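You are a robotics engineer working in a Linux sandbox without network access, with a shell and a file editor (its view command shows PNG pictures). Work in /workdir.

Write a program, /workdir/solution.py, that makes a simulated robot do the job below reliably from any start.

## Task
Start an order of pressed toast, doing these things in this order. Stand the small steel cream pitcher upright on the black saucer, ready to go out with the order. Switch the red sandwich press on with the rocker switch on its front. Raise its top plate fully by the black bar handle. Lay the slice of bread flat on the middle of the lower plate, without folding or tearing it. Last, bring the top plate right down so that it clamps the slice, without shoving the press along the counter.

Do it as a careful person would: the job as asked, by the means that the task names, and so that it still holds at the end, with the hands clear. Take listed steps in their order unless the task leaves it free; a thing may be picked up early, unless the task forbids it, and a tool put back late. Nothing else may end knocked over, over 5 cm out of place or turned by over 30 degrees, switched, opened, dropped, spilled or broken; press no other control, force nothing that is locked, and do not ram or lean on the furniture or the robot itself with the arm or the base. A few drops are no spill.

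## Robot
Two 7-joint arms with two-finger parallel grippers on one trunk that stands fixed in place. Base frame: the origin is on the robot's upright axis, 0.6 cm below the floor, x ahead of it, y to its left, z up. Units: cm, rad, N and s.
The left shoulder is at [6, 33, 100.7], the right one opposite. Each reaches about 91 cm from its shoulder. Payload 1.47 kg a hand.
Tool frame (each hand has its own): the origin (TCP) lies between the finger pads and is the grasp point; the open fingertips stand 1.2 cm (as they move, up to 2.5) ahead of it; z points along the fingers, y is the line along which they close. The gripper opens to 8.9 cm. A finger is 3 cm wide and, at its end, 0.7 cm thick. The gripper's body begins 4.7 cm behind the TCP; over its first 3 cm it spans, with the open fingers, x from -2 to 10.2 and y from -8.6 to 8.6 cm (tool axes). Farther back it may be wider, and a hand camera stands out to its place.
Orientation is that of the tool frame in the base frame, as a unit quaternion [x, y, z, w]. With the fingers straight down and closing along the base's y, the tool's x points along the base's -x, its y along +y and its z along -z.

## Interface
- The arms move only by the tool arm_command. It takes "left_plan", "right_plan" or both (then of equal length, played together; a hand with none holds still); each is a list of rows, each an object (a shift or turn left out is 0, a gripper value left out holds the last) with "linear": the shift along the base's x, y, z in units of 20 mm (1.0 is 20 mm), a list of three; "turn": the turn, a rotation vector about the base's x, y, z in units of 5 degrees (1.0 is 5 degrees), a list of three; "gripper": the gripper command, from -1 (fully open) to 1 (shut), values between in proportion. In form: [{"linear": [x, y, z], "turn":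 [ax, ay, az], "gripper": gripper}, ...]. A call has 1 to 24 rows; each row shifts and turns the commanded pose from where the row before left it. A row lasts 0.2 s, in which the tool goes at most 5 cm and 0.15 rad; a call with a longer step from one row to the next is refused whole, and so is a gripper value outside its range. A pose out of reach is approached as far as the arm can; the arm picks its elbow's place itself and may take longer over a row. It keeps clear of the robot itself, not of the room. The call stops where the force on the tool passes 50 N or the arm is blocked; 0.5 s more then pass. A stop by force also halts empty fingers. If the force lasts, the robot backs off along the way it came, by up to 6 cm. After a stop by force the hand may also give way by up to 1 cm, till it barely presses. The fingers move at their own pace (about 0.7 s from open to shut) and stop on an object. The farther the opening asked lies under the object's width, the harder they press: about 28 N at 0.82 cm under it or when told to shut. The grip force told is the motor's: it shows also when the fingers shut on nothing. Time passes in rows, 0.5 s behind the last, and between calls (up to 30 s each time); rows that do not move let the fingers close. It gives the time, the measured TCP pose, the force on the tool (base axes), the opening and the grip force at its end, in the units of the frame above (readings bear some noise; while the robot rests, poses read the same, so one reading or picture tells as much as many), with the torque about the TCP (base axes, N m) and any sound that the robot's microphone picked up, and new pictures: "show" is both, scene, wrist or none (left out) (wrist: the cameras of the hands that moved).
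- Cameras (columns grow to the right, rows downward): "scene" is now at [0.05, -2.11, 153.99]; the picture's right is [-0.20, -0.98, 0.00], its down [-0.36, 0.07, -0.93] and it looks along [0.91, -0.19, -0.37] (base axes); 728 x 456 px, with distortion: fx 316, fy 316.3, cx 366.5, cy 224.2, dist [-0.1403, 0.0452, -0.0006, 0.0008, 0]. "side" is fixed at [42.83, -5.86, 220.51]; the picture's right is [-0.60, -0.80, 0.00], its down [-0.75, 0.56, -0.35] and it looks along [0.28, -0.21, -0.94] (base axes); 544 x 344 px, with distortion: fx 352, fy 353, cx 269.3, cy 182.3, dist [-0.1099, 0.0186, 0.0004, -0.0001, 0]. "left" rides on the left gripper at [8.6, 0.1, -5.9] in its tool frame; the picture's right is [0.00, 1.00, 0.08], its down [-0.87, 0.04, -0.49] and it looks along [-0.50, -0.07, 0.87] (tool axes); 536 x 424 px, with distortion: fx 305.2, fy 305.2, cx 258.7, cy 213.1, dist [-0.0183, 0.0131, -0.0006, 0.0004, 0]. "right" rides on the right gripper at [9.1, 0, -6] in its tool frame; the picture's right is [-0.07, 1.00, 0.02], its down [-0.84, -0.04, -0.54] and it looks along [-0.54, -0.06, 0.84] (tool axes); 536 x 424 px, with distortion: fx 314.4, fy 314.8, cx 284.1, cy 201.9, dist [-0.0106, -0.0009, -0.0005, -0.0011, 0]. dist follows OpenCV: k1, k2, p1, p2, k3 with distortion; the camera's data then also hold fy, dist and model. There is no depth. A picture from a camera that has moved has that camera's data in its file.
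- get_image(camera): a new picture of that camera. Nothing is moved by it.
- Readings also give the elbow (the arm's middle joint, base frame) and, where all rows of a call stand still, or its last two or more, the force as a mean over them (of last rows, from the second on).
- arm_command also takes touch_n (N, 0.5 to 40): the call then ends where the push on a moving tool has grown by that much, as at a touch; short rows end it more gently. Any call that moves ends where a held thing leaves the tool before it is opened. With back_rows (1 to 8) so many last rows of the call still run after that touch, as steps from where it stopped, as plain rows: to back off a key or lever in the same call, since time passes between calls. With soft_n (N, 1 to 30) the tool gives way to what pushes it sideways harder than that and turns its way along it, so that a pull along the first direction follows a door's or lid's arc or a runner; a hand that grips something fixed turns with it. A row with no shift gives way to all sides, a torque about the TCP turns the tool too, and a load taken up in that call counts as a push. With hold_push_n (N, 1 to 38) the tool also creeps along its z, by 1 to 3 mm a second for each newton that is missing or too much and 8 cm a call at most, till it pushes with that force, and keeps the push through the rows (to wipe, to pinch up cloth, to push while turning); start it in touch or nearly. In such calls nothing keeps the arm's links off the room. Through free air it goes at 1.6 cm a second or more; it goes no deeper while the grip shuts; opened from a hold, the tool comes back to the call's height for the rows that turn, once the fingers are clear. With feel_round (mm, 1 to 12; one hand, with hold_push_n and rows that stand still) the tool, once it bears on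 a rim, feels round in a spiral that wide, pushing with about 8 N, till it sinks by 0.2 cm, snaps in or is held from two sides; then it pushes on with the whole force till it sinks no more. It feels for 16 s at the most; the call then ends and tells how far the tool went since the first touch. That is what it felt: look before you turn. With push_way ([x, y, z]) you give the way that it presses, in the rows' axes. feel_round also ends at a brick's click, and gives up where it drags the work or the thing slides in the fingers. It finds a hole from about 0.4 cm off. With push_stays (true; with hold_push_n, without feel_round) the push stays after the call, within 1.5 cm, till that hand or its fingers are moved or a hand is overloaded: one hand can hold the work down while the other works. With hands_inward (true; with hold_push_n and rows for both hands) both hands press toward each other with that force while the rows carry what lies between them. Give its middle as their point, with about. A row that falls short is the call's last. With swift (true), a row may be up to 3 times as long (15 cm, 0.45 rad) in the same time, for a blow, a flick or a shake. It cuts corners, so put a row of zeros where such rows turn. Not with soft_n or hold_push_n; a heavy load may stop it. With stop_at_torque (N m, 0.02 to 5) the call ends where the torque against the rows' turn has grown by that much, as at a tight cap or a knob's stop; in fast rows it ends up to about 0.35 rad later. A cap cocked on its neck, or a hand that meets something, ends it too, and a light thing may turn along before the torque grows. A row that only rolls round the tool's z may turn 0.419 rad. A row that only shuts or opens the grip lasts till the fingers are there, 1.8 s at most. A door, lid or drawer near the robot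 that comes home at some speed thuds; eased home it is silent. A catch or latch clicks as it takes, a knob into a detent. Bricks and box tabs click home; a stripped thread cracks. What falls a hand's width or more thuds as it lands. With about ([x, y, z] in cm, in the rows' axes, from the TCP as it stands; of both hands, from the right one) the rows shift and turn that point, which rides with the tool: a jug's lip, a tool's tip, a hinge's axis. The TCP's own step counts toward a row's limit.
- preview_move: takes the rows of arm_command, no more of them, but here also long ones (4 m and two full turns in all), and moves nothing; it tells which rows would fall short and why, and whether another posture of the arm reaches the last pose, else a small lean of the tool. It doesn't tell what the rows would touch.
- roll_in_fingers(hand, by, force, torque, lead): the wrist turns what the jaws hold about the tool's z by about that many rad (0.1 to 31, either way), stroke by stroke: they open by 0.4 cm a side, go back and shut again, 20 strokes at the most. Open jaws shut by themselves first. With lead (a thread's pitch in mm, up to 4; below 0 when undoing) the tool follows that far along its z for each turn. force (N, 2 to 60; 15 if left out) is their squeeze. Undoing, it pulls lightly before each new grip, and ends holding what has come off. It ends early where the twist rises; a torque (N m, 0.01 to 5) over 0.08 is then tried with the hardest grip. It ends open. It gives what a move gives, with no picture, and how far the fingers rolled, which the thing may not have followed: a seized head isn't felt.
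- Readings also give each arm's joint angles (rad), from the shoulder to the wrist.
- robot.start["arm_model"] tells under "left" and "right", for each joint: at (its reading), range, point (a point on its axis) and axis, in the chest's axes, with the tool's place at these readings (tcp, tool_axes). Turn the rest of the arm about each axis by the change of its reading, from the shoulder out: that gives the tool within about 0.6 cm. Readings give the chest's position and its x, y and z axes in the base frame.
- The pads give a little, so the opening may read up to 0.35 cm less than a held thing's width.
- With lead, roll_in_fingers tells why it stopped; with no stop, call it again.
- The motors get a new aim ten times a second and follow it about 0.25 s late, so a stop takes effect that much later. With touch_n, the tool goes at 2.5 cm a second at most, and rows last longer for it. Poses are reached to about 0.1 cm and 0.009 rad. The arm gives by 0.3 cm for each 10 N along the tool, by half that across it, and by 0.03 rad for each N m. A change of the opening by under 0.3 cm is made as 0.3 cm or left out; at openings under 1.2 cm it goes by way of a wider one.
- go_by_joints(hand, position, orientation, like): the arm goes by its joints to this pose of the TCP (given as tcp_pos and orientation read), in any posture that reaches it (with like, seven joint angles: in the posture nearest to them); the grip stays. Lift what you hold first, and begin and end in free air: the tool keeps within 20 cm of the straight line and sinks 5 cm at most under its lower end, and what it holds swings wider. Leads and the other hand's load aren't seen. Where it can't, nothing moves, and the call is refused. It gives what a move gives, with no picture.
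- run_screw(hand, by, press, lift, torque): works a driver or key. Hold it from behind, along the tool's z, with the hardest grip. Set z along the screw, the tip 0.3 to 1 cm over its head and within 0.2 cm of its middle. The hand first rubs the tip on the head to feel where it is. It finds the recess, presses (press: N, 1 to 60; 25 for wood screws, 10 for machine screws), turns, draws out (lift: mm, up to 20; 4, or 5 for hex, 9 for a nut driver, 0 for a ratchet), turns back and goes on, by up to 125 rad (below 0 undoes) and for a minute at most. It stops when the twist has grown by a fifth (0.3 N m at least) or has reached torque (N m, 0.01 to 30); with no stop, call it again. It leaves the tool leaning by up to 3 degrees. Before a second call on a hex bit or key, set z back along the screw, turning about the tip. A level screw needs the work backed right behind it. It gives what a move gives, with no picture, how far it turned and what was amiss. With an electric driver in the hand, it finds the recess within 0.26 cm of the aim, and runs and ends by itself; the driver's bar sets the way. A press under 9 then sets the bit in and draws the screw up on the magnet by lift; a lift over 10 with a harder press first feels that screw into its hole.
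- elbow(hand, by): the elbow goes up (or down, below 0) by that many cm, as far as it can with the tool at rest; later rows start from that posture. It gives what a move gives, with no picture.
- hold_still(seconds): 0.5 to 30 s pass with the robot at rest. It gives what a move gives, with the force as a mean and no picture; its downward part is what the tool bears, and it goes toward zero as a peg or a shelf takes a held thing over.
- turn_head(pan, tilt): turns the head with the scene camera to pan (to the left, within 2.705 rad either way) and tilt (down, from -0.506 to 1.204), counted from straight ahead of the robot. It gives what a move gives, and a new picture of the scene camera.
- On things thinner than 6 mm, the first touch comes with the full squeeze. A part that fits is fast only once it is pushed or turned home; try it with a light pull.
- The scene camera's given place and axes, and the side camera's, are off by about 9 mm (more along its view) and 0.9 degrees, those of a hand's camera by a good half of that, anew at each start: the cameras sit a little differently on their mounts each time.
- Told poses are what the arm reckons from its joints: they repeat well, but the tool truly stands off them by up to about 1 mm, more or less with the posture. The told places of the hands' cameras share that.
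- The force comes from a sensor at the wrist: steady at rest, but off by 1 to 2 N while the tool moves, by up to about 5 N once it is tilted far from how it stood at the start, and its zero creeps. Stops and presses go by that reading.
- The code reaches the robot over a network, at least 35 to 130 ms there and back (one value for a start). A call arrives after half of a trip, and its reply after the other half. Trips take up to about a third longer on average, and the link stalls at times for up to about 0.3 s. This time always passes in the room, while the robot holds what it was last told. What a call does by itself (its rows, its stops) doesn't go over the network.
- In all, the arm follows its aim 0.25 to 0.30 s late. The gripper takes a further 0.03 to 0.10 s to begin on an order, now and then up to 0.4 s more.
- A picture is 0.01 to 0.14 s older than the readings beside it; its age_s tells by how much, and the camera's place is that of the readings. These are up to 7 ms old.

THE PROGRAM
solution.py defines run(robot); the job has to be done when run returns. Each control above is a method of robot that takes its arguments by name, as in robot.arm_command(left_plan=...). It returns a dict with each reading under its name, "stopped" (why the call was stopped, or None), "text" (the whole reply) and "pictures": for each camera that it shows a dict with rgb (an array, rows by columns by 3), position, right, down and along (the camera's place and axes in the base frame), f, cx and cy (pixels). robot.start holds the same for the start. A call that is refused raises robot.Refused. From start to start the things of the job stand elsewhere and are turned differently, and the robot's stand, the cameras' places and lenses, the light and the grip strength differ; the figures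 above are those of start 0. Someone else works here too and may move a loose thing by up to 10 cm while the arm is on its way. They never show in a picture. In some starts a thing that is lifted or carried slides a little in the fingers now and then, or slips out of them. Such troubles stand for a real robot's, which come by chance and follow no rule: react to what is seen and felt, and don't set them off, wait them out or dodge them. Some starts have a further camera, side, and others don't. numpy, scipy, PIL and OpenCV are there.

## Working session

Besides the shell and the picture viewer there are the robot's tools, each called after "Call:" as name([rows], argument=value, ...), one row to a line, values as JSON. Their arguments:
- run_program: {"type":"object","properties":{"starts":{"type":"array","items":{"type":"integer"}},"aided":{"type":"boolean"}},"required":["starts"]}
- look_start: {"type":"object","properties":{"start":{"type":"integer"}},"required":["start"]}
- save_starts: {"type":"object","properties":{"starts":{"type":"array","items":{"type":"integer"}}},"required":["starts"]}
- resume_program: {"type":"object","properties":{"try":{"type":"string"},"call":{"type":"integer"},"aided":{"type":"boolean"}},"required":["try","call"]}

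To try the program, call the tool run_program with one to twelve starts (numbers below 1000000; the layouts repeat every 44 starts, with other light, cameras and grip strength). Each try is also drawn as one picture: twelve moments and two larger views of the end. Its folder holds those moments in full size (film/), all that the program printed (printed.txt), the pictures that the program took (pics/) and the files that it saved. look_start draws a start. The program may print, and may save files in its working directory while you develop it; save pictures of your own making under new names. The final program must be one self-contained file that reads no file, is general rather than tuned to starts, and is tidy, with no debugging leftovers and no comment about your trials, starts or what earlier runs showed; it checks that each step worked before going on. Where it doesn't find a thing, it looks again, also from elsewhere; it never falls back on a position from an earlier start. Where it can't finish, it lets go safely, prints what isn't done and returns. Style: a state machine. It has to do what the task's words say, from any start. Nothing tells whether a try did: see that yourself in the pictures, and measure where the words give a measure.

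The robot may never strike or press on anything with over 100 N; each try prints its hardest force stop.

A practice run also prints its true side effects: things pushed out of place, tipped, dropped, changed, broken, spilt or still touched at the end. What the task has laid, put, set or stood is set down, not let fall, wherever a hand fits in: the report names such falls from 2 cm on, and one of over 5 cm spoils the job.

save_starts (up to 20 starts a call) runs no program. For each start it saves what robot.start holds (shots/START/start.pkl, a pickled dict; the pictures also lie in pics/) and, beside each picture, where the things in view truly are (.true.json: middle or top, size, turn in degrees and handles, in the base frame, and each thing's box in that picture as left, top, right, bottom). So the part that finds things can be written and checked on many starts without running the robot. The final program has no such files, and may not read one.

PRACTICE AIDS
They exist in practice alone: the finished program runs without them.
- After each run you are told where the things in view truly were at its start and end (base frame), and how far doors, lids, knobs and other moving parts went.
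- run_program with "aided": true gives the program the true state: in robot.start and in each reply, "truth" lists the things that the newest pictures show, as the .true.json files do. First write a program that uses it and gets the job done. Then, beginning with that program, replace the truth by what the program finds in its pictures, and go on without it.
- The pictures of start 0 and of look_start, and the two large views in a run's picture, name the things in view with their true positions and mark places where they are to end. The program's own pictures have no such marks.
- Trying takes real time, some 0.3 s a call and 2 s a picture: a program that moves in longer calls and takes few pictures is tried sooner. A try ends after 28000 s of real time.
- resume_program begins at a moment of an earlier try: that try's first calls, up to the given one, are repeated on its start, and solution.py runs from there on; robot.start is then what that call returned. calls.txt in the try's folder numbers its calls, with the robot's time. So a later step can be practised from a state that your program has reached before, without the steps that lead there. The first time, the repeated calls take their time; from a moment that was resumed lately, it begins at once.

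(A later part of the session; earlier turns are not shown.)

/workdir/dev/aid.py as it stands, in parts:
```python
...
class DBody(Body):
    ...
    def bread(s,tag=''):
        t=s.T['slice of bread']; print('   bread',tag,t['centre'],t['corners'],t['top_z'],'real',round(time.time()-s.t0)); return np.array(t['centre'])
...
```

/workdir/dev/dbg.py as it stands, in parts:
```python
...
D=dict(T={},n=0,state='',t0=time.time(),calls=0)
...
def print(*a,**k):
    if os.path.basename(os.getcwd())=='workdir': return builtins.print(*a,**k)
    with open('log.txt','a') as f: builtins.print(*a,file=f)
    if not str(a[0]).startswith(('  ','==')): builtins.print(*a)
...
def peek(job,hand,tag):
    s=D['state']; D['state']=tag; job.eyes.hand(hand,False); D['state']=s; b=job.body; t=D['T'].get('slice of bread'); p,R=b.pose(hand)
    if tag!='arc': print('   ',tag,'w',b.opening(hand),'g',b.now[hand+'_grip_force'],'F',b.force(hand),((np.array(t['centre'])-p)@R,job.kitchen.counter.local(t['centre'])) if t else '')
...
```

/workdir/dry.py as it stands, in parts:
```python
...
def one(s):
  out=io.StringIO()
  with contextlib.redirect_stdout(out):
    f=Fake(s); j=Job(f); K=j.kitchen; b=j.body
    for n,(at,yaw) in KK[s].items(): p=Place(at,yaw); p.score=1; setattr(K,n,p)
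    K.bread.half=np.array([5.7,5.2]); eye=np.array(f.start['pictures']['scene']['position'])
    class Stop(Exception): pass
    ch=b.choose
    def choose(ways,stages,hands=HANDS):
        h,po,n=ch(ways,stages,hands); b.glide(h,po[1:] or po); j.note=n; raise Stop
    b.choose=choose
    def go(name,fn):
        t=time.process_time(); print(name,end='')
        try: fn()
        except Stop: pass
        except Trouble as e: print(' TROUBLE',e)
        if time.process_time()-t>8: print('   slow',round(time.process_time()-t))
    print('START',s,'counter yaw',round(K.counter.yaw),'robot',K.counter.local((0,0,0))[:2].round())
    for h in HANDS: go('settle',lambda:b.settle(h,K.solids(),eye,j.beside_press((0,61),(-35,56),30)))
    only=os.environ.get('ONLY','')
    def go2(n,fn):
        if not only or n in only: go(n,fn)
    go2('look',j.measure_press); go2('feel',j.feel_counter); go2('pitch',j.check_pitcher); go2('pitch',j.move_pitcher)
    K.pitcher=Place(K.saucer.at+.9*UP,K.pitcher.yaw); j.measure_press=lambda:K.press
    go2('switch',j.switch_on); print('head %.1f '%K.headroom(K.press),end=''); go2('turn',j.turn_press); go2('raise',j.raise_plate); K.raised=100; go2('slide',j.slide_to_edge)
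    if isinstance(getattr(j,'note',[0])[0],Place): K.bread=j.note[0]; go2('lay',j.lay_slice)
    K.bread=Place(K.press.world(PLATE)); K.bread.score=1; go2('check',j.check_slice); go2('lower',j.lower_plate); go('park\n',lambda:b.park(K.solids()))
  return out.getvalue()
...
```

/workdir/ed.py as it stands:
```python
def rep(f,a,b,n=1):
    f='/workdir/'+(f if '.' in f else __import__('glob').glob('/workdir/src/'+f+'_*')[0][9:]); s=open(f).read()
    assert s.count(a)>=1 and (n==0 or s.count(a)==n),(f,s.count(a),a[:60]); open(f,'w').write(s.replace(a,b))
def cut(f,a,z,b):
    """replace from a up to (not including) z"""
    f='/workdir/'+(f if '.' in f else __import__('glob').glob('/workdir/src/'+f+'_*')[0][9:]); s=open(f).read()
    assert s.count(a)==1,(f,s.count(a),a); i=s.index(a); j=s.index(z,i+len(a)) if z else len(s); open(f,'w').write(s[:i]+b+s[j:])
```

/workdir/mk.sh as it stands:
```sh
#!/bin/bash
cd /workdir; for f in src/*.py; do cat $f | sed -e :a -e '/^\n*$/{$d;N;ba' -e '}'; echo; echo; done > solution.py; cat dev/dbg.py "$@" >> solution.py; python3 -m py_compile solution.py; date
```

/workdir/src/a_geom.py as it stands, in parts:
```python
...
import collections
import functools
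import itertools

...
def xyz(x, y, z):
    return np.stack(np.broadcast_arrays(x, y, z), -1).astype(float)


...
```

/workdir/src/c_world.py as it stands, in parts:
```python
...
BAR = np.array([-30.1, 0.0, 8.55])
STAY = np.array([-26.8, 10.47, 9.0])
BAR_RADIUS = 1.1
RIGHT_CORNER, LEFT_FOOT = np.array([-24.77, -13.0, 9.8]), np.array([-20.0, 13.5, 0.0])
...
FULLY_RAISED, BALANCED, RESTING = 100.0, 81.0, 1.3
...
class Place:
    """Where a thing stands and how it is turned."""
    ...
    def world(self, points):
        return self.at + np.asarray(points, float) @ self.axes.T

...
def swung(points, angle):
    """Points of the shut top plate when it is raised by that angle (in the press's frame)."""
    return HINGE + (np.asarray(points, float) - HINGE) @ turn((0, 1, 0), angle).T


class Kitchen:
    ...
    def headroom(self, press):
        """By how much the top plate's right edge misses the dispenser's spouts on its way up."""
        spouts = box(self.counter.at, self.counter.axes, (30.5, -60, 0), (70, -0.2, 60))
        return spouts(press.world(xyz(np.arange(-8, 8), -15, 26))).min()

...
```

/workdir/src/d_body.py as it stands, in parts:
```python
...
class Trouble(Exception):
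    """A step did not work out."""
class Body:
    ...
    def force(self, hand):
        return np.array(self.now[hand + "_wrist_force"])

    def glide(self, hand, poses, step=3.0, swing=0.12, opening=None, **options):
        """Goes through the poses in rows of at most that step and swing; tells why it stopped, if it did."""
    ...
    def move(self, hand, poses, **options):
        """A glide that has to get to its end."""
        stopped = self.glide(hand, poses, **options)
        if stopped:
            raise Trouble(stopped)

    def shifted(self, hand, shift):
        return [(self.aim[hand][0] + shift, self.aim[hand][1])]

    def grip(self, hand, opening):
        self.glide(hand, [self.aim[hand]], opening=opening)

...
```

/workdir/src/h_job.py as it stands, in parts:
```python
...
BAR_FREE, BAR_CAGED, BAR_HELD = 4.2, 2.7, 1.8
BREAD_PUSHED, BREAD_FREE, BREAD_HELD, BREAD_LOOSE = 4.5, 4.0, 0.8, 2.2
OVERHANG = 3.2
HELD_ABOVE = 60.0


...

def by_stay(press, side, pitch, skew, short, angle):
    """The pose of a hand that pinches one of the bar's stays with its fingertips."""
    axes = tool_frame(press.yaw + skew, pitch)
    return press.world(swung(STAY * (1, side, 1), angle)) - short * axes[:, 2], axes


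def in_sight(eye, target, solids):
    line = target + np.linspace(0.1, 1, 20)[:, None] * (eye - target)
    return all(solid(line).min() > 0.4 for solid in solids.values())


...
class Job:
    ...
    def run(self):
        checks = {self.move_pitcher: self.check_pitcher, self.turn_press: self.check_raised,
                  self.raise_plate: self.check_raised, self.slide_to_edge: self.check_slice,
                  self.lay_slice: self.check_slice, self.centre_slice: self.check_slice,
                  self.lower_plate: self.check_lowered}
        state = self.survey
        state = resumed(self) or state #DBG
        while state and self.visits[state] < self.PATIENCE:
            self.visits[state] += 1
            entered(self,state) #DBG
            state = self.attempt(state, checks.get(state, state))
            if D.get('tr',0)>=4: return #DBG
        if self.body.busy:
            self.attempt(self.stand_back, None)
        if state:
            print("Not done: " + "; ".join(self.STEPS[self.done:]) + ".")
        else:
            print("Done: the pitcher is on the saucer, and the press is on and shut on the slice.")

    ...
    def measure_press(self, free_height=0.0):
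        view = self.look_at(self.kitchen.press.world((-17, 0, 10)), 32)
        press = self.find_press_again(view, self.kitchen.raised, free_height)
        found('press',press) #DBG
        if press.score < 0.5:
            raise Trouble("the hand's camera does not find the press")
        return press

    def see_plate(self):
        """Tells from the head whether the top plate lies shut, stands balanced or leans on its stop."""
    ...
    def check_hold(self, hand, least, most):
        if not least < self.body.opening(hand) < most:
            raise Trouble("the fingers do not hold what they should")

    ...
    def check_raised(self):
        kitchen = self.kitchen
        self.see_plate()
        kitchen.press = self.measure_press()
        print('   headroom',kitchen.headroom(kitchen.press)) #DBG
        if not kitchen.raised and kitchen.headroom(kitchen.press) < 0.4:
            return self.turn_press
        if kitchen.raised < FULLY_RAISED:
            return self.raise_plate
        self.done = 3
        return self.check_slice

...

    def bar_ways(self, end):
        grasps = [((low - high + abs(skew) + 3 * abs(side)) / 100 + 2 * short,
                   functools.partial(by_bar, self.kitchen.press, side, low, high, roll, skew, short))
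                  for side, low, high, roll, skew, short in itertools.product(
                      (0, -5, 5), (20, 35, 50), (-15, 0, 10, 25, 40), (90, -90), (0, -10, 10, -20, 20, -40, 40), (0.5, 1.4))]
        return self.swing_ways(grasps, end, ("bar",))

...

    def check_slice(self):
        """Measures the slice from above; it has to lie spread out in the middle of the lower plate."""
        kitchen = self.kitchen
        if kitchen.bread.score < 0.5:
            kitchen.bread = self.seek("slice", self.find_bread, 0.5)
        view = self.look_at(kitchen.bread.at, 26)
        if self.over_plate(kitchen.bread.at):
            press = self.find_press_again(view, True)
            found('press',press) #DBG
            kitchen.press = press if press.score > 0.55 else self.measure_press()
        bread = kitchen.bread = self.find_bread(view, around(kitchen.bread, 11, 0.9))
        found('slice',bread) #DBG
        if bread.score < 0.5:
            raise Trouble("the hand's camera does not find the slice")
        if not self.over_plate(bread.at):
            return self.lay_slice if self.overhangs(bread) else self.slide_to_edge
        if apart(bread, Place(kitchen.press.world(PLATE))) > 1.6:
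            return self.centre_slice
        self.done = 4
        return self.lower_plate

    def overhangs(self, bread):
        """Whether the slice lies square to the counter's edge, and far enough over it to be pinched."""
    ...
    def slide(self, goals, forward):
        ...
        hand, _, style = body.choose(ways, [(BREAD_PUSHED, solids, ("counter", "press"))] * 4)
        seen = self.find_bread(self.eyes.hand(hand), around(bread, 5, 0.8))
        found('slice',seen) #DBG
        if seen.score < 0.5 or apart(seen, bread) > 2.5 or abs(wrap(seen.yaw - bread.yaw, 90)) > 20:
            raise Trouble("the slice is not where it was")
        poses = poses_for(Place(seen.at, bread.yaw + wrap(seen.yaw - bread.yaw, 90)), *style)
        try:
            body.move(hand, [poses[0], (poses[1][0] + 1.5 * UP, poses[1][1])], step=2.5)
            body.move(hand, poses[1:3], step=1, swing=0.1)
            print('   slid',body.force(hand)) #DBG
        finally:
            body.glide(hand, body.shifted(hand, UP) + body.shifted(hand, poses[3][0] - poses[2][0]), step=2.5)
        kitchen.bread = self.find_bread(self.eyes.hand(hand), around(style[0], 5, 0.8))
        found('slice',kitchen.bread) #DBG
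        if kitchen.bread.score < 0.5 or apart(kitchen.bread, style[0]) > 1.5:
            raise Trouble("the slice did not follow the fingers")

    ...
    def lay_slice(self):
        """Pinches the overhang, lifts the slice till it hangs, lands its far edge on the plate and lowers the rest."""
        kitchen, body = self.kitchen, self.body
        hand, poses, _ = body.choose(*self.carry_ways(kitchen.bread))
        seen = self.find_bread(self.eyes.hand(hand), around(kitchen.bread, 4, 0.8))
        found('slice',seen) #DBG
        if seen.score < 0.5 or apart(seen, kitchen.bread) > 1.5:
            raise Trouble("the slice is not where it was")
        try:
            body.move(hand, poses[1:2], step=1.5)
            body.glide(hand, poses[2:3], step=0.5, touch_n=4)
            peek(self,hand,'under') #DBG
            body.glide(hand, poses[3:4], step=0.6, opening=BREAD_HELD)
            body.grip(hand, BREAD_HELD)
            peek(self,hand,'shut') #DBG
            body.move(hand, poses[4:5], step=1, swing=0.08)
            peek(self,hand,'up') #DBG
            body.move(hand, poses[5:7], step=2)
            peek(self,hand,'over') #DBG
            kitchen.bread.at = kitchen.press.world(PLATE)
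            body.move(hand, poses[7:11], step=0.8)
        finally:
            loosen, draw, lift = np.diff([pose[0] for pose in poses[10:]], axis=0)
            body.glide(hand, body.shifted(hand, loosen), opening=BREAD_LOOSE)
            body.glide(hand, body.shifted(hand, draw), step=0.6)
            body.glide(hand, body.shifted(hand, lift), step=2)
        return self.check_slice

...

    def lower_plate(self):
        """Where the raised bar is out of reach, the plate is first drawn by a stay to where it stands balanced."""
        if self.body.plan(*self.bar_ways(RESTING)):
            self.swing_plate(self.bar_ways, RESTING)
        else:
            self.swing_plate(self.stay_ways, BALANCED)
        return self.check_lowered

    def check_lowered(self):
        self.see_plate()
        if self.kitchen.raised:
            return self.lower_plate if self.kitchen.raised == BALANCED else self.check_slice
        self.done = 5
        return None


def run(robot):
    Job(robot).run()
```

View /workdir/pics/m.png

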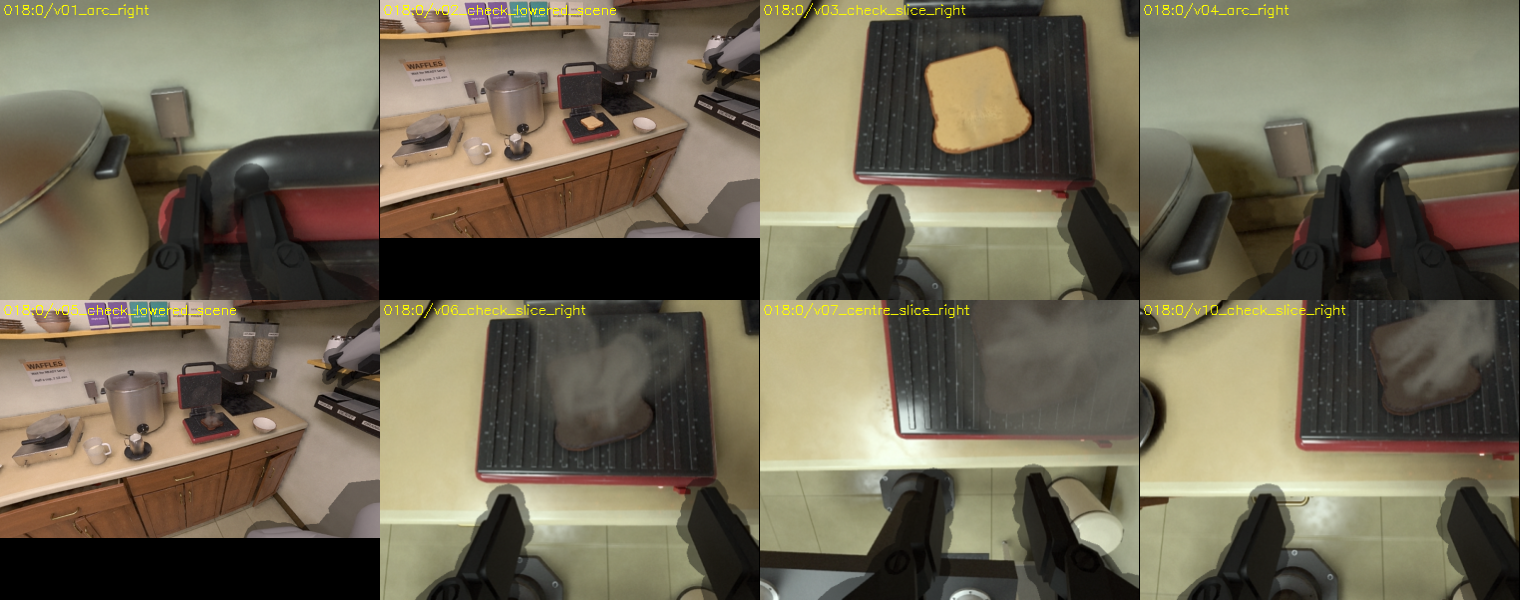

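```bash
cd /workdir && export OMP_NUM_THREADS=1 OPENBLAS_NUM_THREADS=1 && python3 - <<'E'
from ed import *
rep('c','STAY = np.array([-26.8, 10.47, 9.0])\n','')
cut('h','def by_stay(','def in_sight(','')
rep('h','HELD_ABOVE = 60.0\n','HELD_ABOVE, STRETCHED_ABOVE = 60.0, 92.0\nBAR_SIDES, BAR_REACH = (0, -6.5, 6.5), 92.2\n')
rep('h','''        checks = {self.move_pitcher: self.check_pitcher, self.turn_press: self.check_raised,
                  self.raise_plate: self.check_raised, self.slide_to_edge: self.check_slice,
                  self.lay_slice: self.check_slice, self.centre_slice: self.check_slice,
                  self.lower_plate: self.check_lowered}
''','''        checks = {self.move_pitcher: self.check_pitcher, self.turn_press: self.check_raised,
                  self.draw_press: self.check_raised, self.raise_plate: self.check_raised,
                  self.slide_to_edge: self.check_slice, self.lay_slice: self.check_slice,
                  self.centre_slice: self.check_slice, self.lower_plate: self.check_lowered}
''')
rep('h','''            return self.turn_press
''','''            return self.turn_press
        if not kitchen.raised and self.overreach(0) > 0.15:
            return self.draw_press
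''')
rep('h',"kitchen.headroom(kitchen.press)) #DBG","kitchen.headroom(kitchen.press).round(1),'overreach',self.overreach(0).round(1)) #DBG")
cut('h','    def bar_ways(','    def check_slice(','''    def overreach(self, nearer):
        """By how much the raised bar would be beyond both hands' reach, were the press that much nearer."""
        bar = self.kitchen.press.world(swung(BAR + xyz(0, BAR_SIDES, 0), FULLY_RAISED) - (nearer, 0, 0))
        return min(np.linalg.norm(bar - arm.shoulder, axis=1).min() for arm in self.body.arms.values()) - BAR_REACH

    def draw_press(self):
        """Where the bar could not be fetched down again, the press is first drawn nearer by the little that is lacking."""
        body, nearer = self.body, min(np.arange(0.3, 3.1, 0.1), key=lambda nearer: abs(self.overreach(nearer)))
        with self.holding_bar(0, sides=(0,)) as (hand, _):
            body.move(hand, body.shifted(hand, -nearer * self.kitchen.press.axes[:, 0]), step=0.2, touch_n=30)
            print('   drawn',nearer,body.force(hand)) #DBG
        return self.check_raised

    def bar_ways(self, end, sides=BAR_SIDES):
        """Ways to take the bar and to bring the top plate to that angle, and their stages."""
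        solids, angles, ways = self.kitchen.solids, np.linspace(self.kitchen.raised, end, 5), []
        easy = itertools.product(sides, (20, 35, 50), (-15, 0, 10, 25, 40), (90, -90), (0, -15, 15, -35, 35), (0.5, 1.4))
        stretched = itertools.product(sides, (20,), (-15, -8, -2), (90, -90), range(-48, 49, 6), (1.9,))
        for style in itertools.chain(easy, stretched):
            side, low, high, _, skew, short = style
            grasp = functools.partial(by_bar, self.kitchen.press, *style)
            poses = [grasp(angle) for angle in angles]
            before, after = [(position - 6 * axes[:, 2], axes) for position, axes in (poses[0], poses[-1])]
            ways.append(((low - high + abs(skew) + 3 * abs(side)) / 100 + 2 * short, [before, *poses, after], grasp))
        return ways, ([(BAR_FREE, solids(), ()), (BAR_FREE, solids(), ("bar",))]
                      + [(BAR_CAGED, solids(max(a, b)), ("bar",)) for a, b in zip(angles, angles[1:])]
                      + [(BAR_FREE, solids(end), ("bar",))])

    @contextlib.contextmanager
    def holding_bar(self, end, sides=BAR_SIDES):
        """Takes the bar in a grasp that can bring the top plate to that angle; afterwards lets go and draws back."""
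        body = self.body
        hand, poses, grasp = body.choose(*self.bar_ways(end, sides))
        try:
            body.move(hand, poses[1:2], step=0.5, touch_n=6)
            body.grip(hand, BAR_HELD)
            self.check_hold(hand, 1.95, 2.7)
            yield hand, grasp
        finally:
            body.grip(hand, BAR_FREE)
            body.glide(hand, body.shifted(hand, -6 * body.aim[hand][1][:, 2]), step=1.2)

    def swing(self, hand, grasp, end):
        """Low down the plate's weight keeps the bar on the lower finger, and the grip is loose; higher up the
        bar is held, and pressed lightly toward the hinge so that the press stays on its feet."""
        body = self.body
        now = min(np.arange(0, 100.5, 0.5), key=lambda angle: np.linalg.norm(grasp(angle)[0] - body.aim[hand][0]))
        stops = np.unique(np.clip((0, HELD_ABOVE, STRETCHED_ABOVE, FULLY_RAISED), *sorted((now, end))))[::1 if now < end else -1]
        for a, b in zip(stops, stops[1:]):
            body.grip(hand, BAR_HELD if max(a, b) > HELD_ABOVE else BAR_CAGED)
            push = {}
            if HELD_ABOVE < max(a, b) <= STRETCHED_ABOVE:
                self.check_hold(hand, 1.95, 2.7)
                push = {"hold_push_n": 1.5, "push_way": [0, 0, -1]}
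            body.move(hand, map(grasp, np.linspace(a, b, int(abs(b - a) / 2.5) + 2)[1:]), **push)
            peek(self,hand,'arc'); print('   arc',a,b,D['T'].get('sandwich press plate',{}).get('now'),body.force(hand)@self.kitchen.press.axes,body.aim[hand][0]-grasp(b)[0]) #DBG

    def swing_plate(self, end):
        """Swings the top plate to that angle; should it be held up on the way, it is brought back before letting go."""
        with self.holding_bar(end) as (hand, grasp):
            try:
                self.swing(hand, grasp, end)
            except Trouble:
                self.swing(hand, grasp, self.kitchen.raised)
                raise
        self.kitchen.raised = FULLY_RAISED * (end > BALANCED)

    def raise_plate(self):
        """Past its balance the plate leans back onto its stop, should the arm not reach all the way with ease."""
        self.swing_plate(min(98, 96 - 2 * self.overreach(0)))
        return self.check_raised

''')
cut('h','    def lower_plate(','def run(robot):','''    def lower_plate(self):
        self.swing_plate(RESTING)
        return self.check_lowered

    def check_lowered(self):
        self.see_plate()
        if self.kitchen.raised:
            self.kitchen.press = self.measure_press()
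            return self.lower_plate
        self.done = 5
        return None


''')
rep('a','import functools\n','import contextlib\nimport functools\n')
rep('dry.py',"go2('raise',j.raise_plate);","K.press=Place(K.press.world((-max(0,j.overreach(0)-.15)*1.06,0,0)),K.press.yaw); go2('raise',j.raise_plate);")
rep('dry.py',"print('head %.1f '%K.headroom(K.press),end=''); go2('turn',j.turn_press);","K.headroom(K.press)<1 and go2('turn',j.turn_press); j.overreach(0)>0 and go2('draw',j.draw_press);")
E
time ONLY=lower,raise,draw python3 dry.py | grep -v "settle\|park" | sed 's/START \([0-9]*\).*/\1/; s/) \[.*/)/' | tr '\n' ' ' | sed 's/ \([0-9]* [rd]\)/\n\1/g'; ./mk.sh
```

```text
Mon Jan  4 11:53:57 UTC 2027multiprocessing.pool.RemoteTraceback: 
"""
Traceback (most recent call last):
  File "/workdir/dry.py", line 32, in one
    if isinstance(getattr(j,'note',[0])[0],Place): K.bread=j.note[0]; go2('lay',j.lay_slice)
                  ~~~~~~~~~~~~~~~~~~~~~^^^
TypeError: 'functools.partial' object is not subscriptable
"""

The above exception was the direct cause of the following exception:

Traceback (most recent call last):
  File "/workdir/dry.py", line 37, in <module>
    for o in p.imap(one,[int(a) for a in sys.argv[1:]] or sorted(KK)): print(o.replace('np.float64','').replace('   chose',''),end='')
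             ~~~~~~^^^^^^^^^^^^^^^^^^^^^^^^^^^^^^^^^^^^^^^^^^^^^^^^^^
TypeError: 'functools.partial' object is not subscriptable

real	0m6.853s
user	0m12.768s
sys	0m0.247s
```

```bash
cd /workdir && export OMP_NUM_THREADS=1 OPENBLAS_NUM_THREADS=1 && sed -i "s/if isinstance(getattr(j,'note',\[0\])\[0\],Place)/if not callable(getattr(j,'note',len)) and isinstance(j.note[0],Place)/" dry.py; time ONLY=lower,raise,draw python3 dry.py | grep -v "settle\|park" | sed 's/START \([0-9]*\).*/\1/; s/) \[.*/)/' | tr '\n' ' ' | sed 's/ \([0-9]* [rd][ar]\)/\n\1/g'
```

```text
0 draw right 2.16 (0, 20, 40, 90, 0, 0.5) raise right 4.43 (0, 20, 0, 90, 0, 0.5) lower right 7.87 (0, 20, -2, 90, 6, 1.9)
2 raise right 3.11 (0, 20, 10, -90, 15, 0.5) lower right 3.13 (0, 20, 10, -90, 15, 0.5)
3 raise right 2.91 (0, 20, 10, 90, 0, 0.5) lower right 2.66 (0, 20, 10, 90, 0, 0.5)
4 raise right 4.28 (-6.5, 20, 10, -90, 15, 0.5) lower right 3.86 (0, 20, 10, -90, 15, 0.5)
5 raise right 4.22 (6.5, 20, 10, 90, 15, 0.5) lower right 4.14 (6.5, 20, 10, 90, 15, 0.5)
6 raise right 3.22 (0, 20, 25, -90, 0, 0.5) lower right 2.95 (0, 20, 25, -90, 0, 0.5)
7 raise right 3.27 (0, 20, 10, 90, 15, 0.5) lower right 3.09 (0, 20, 25, 90, 15, 0.5)
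8 raise right 4.71 (-6.5, 20, 10, -90, 15, 0.5) lower right 3.11 (0, 20, 10, -90, 15, 0.5)
9 raise right 5.22 (0, 35, 0, -90, 15, 0.5) lower right 4.7 (0, 35, 10, -90, 15, 0.5)
10 raise right 2.9 (0, 20, 10, 90, 0, 0.5) lower right 2.72 (0, 20, 10, 90, 0, 0.5)
11 raise right 2.83 (0, 20, 10, -90, 0, 0.5) lower right 2.68 (0, 20, 10, -90, 0, 0.5)
12 raise right 3.37 (0, 20, 10, -90, -15, 0.5) lower right 3.21 (0, 20, 25, -90, -15, 0.5)
13 raise right 3.13 (0, 20, 10, -90, 15, 0.5) lower right 3.11 (0, 20, 10, -90, 15, 0.5)
14 raise right 2.88 (0, 20, 10, -90, 0, 0.5) lower right 2.72 (0, 20, 10, -90, 0, 0.5)
15 raise right 4.72 (0, 20, 25, -90, 15, 0.5) lower right 4.61 (-6.5, 20, 25, -90, 0, 0.5)
16 draw left 2.02 (0, 20, 40, 90, 0, 0.5) raise right 5.67 (0, 20, 0, -90, 0, 1.4) lower left 11.88 (6.5, 20, -2, 90, 36, 1.9)
17 raise right 2.8 (0, 20, 10, -90, 0, 0.5) lower right 2.86 (0, 20, 10, -90, 0, 0.5)
18 raise right 4.73 (0, 20, 25, -90, 15, 0.5) lower right 3.51 (0, 20, 10, -90, 15, 0.5)
19 raise left 3.87 (6.5, 20, 25, 90, 15, 0.5) lower left 3.69 (6.5, 20, 25, 90, 15, 0.5) 
real	1m11.036s
user	2m18.526s
sys	0m0.384s
```

```bash
cd /workdir && for d in runs/011* runs/012*; do echo $d $(cat $d/log.txt $d/printed.txt 2>/dev/null | grep -E "^    (shut|up|over) |leaves|left the" | sed 's/ F .*array(\[\(.*\)\]), array.*/ [\1]/' | tr -s ' ' | cut -c1-120); done; grep -h "lay_slice:" runs/012_start18/log.txt
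```

```text
runs/011_start3 shut w 0.91 g 3.4 [-0.03, 1.49, 4.64] up w 0.87 g 1.7 [-0.04, -0.85, 5.04] over w 0.87 g 1.7 [-0.09, -1.17, 4.94]
runs/011_start4 shut w 1.04 g 6.8 [0.03, 1.51, 5.52] up w 0.85 g 1.8 [ 0.06, -1.02, 5.8 ] over w 0.81 g 2.4 [-0.02, -1.41, 5.68]
runs/012_start0 shut w 0.61 g 5.5 [0.17, 1.38, 4.66] up w 0.55 g 4.5 [ 0.11, -0.66, 5.05] over w 0.55 g 4.5 [ 0.16, -0.85, 4.9 ]
runs/012_start16 shut w 0.84 g 4.0 [0.19, 1.28, 4.84] up w 0.79 g 2.5 [ 0.12, -1.05, 4.99] over w 0.79 g 2.6 [ 0.3 , -1.13, 5.09]
runs/012_start18 shut w 0.84 g 3.5 [ 0.01, -0.95, 5.39] stopped: stopped in row 5 (right hand): the held thing left the tool; the commanded pose is now the measured one [array lay_slice: stopped in row 5 (right hand): the held thing left the tool; the commanded pose is now the measured one shut w 0.59 g 5.1 [-0.29, -0.93, 5.29] up w 0.47 g 4.2 [-0.25, 1.09, 5.43] over w 0.47 g 4.1 [-0.23, 1.37, 5.28] lay_slice: stopped in row 5 (right hand): the held thing left the tool; the commanded pose is now the measured one
runs/012_start19 shut w 0.93 g 2.7 [-0.02, -1.17, 5.08] up w 0.38 g 8.4 [-0.06, 1.02, 5.27] over w 0.32 g 8.1 [-0.02, 1.18, 5.21]
runs/012_start6 shut w 0.84 g 3.1 [-0.24, 0.92, 4.35] up w 0.84 g 1.9 [-0.19, -0.52, 4.62] over w 0.84 g 2.0 [-0.2 , -0.79, 4.61]
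runs/012_start9 shut w 0.88 g 2.5 [-0.04, -0.91, 4.43] up w 0.88 g 2.1 [-0.1 , 0.54, 4.68] over w 0.88 g 1.6 [0.02, 0.75, 4.6 ]
lay_slice: stopped in row 5 (right hand): the held thing left the tool; the commanded pose is now the measured one
```

```bash
cd /workdir && python3 - <<'E'
from ed import *
rep('h','range(-48, 49, 6), (1.9,))','range(-48, 49, 6), (1.9, 2.3))')
rep('h','4.5, 4.0, 0.8, 2.2','4.5, 4.0, 0.7, 2.2')
rep('h','''            body.grip(hand, BREAD_HELD)
            peek(self,hand,'shut') #DBG
''','''            body.grip(hand, BREAD_HELD)
            peek(self,hand,'shut') #DBG
            if body.now[hand + "_grip_force"] < 0.8:
                raise Trouble("the fingers missed the slice")
''')
rep('h','''            body.move(hand, poses[1:3], step=1, swing=0.1)
''','''            body.glide(hand, poses[1:2], step=0.4, touch_n=5)
            body.move(hand, poses[2:3], step=1, swing=0.1)
''')
rep('h','''            return self.centre_slice
        self.done = 4
''','''            return self.centre_slice
        if bread.half.min() < 4.3:
            raise Trouble("the slice does not lie spread out")
        self.done = 4
''')
rep('dev/dbg.py',"    s=D['state']; D['state']=tag;","    if tag in('under','over','arc'): return\n    s=D['state']; D['state']=tag;")
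E
./mk.sh
```

```text
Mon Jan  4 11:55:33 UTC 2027
```

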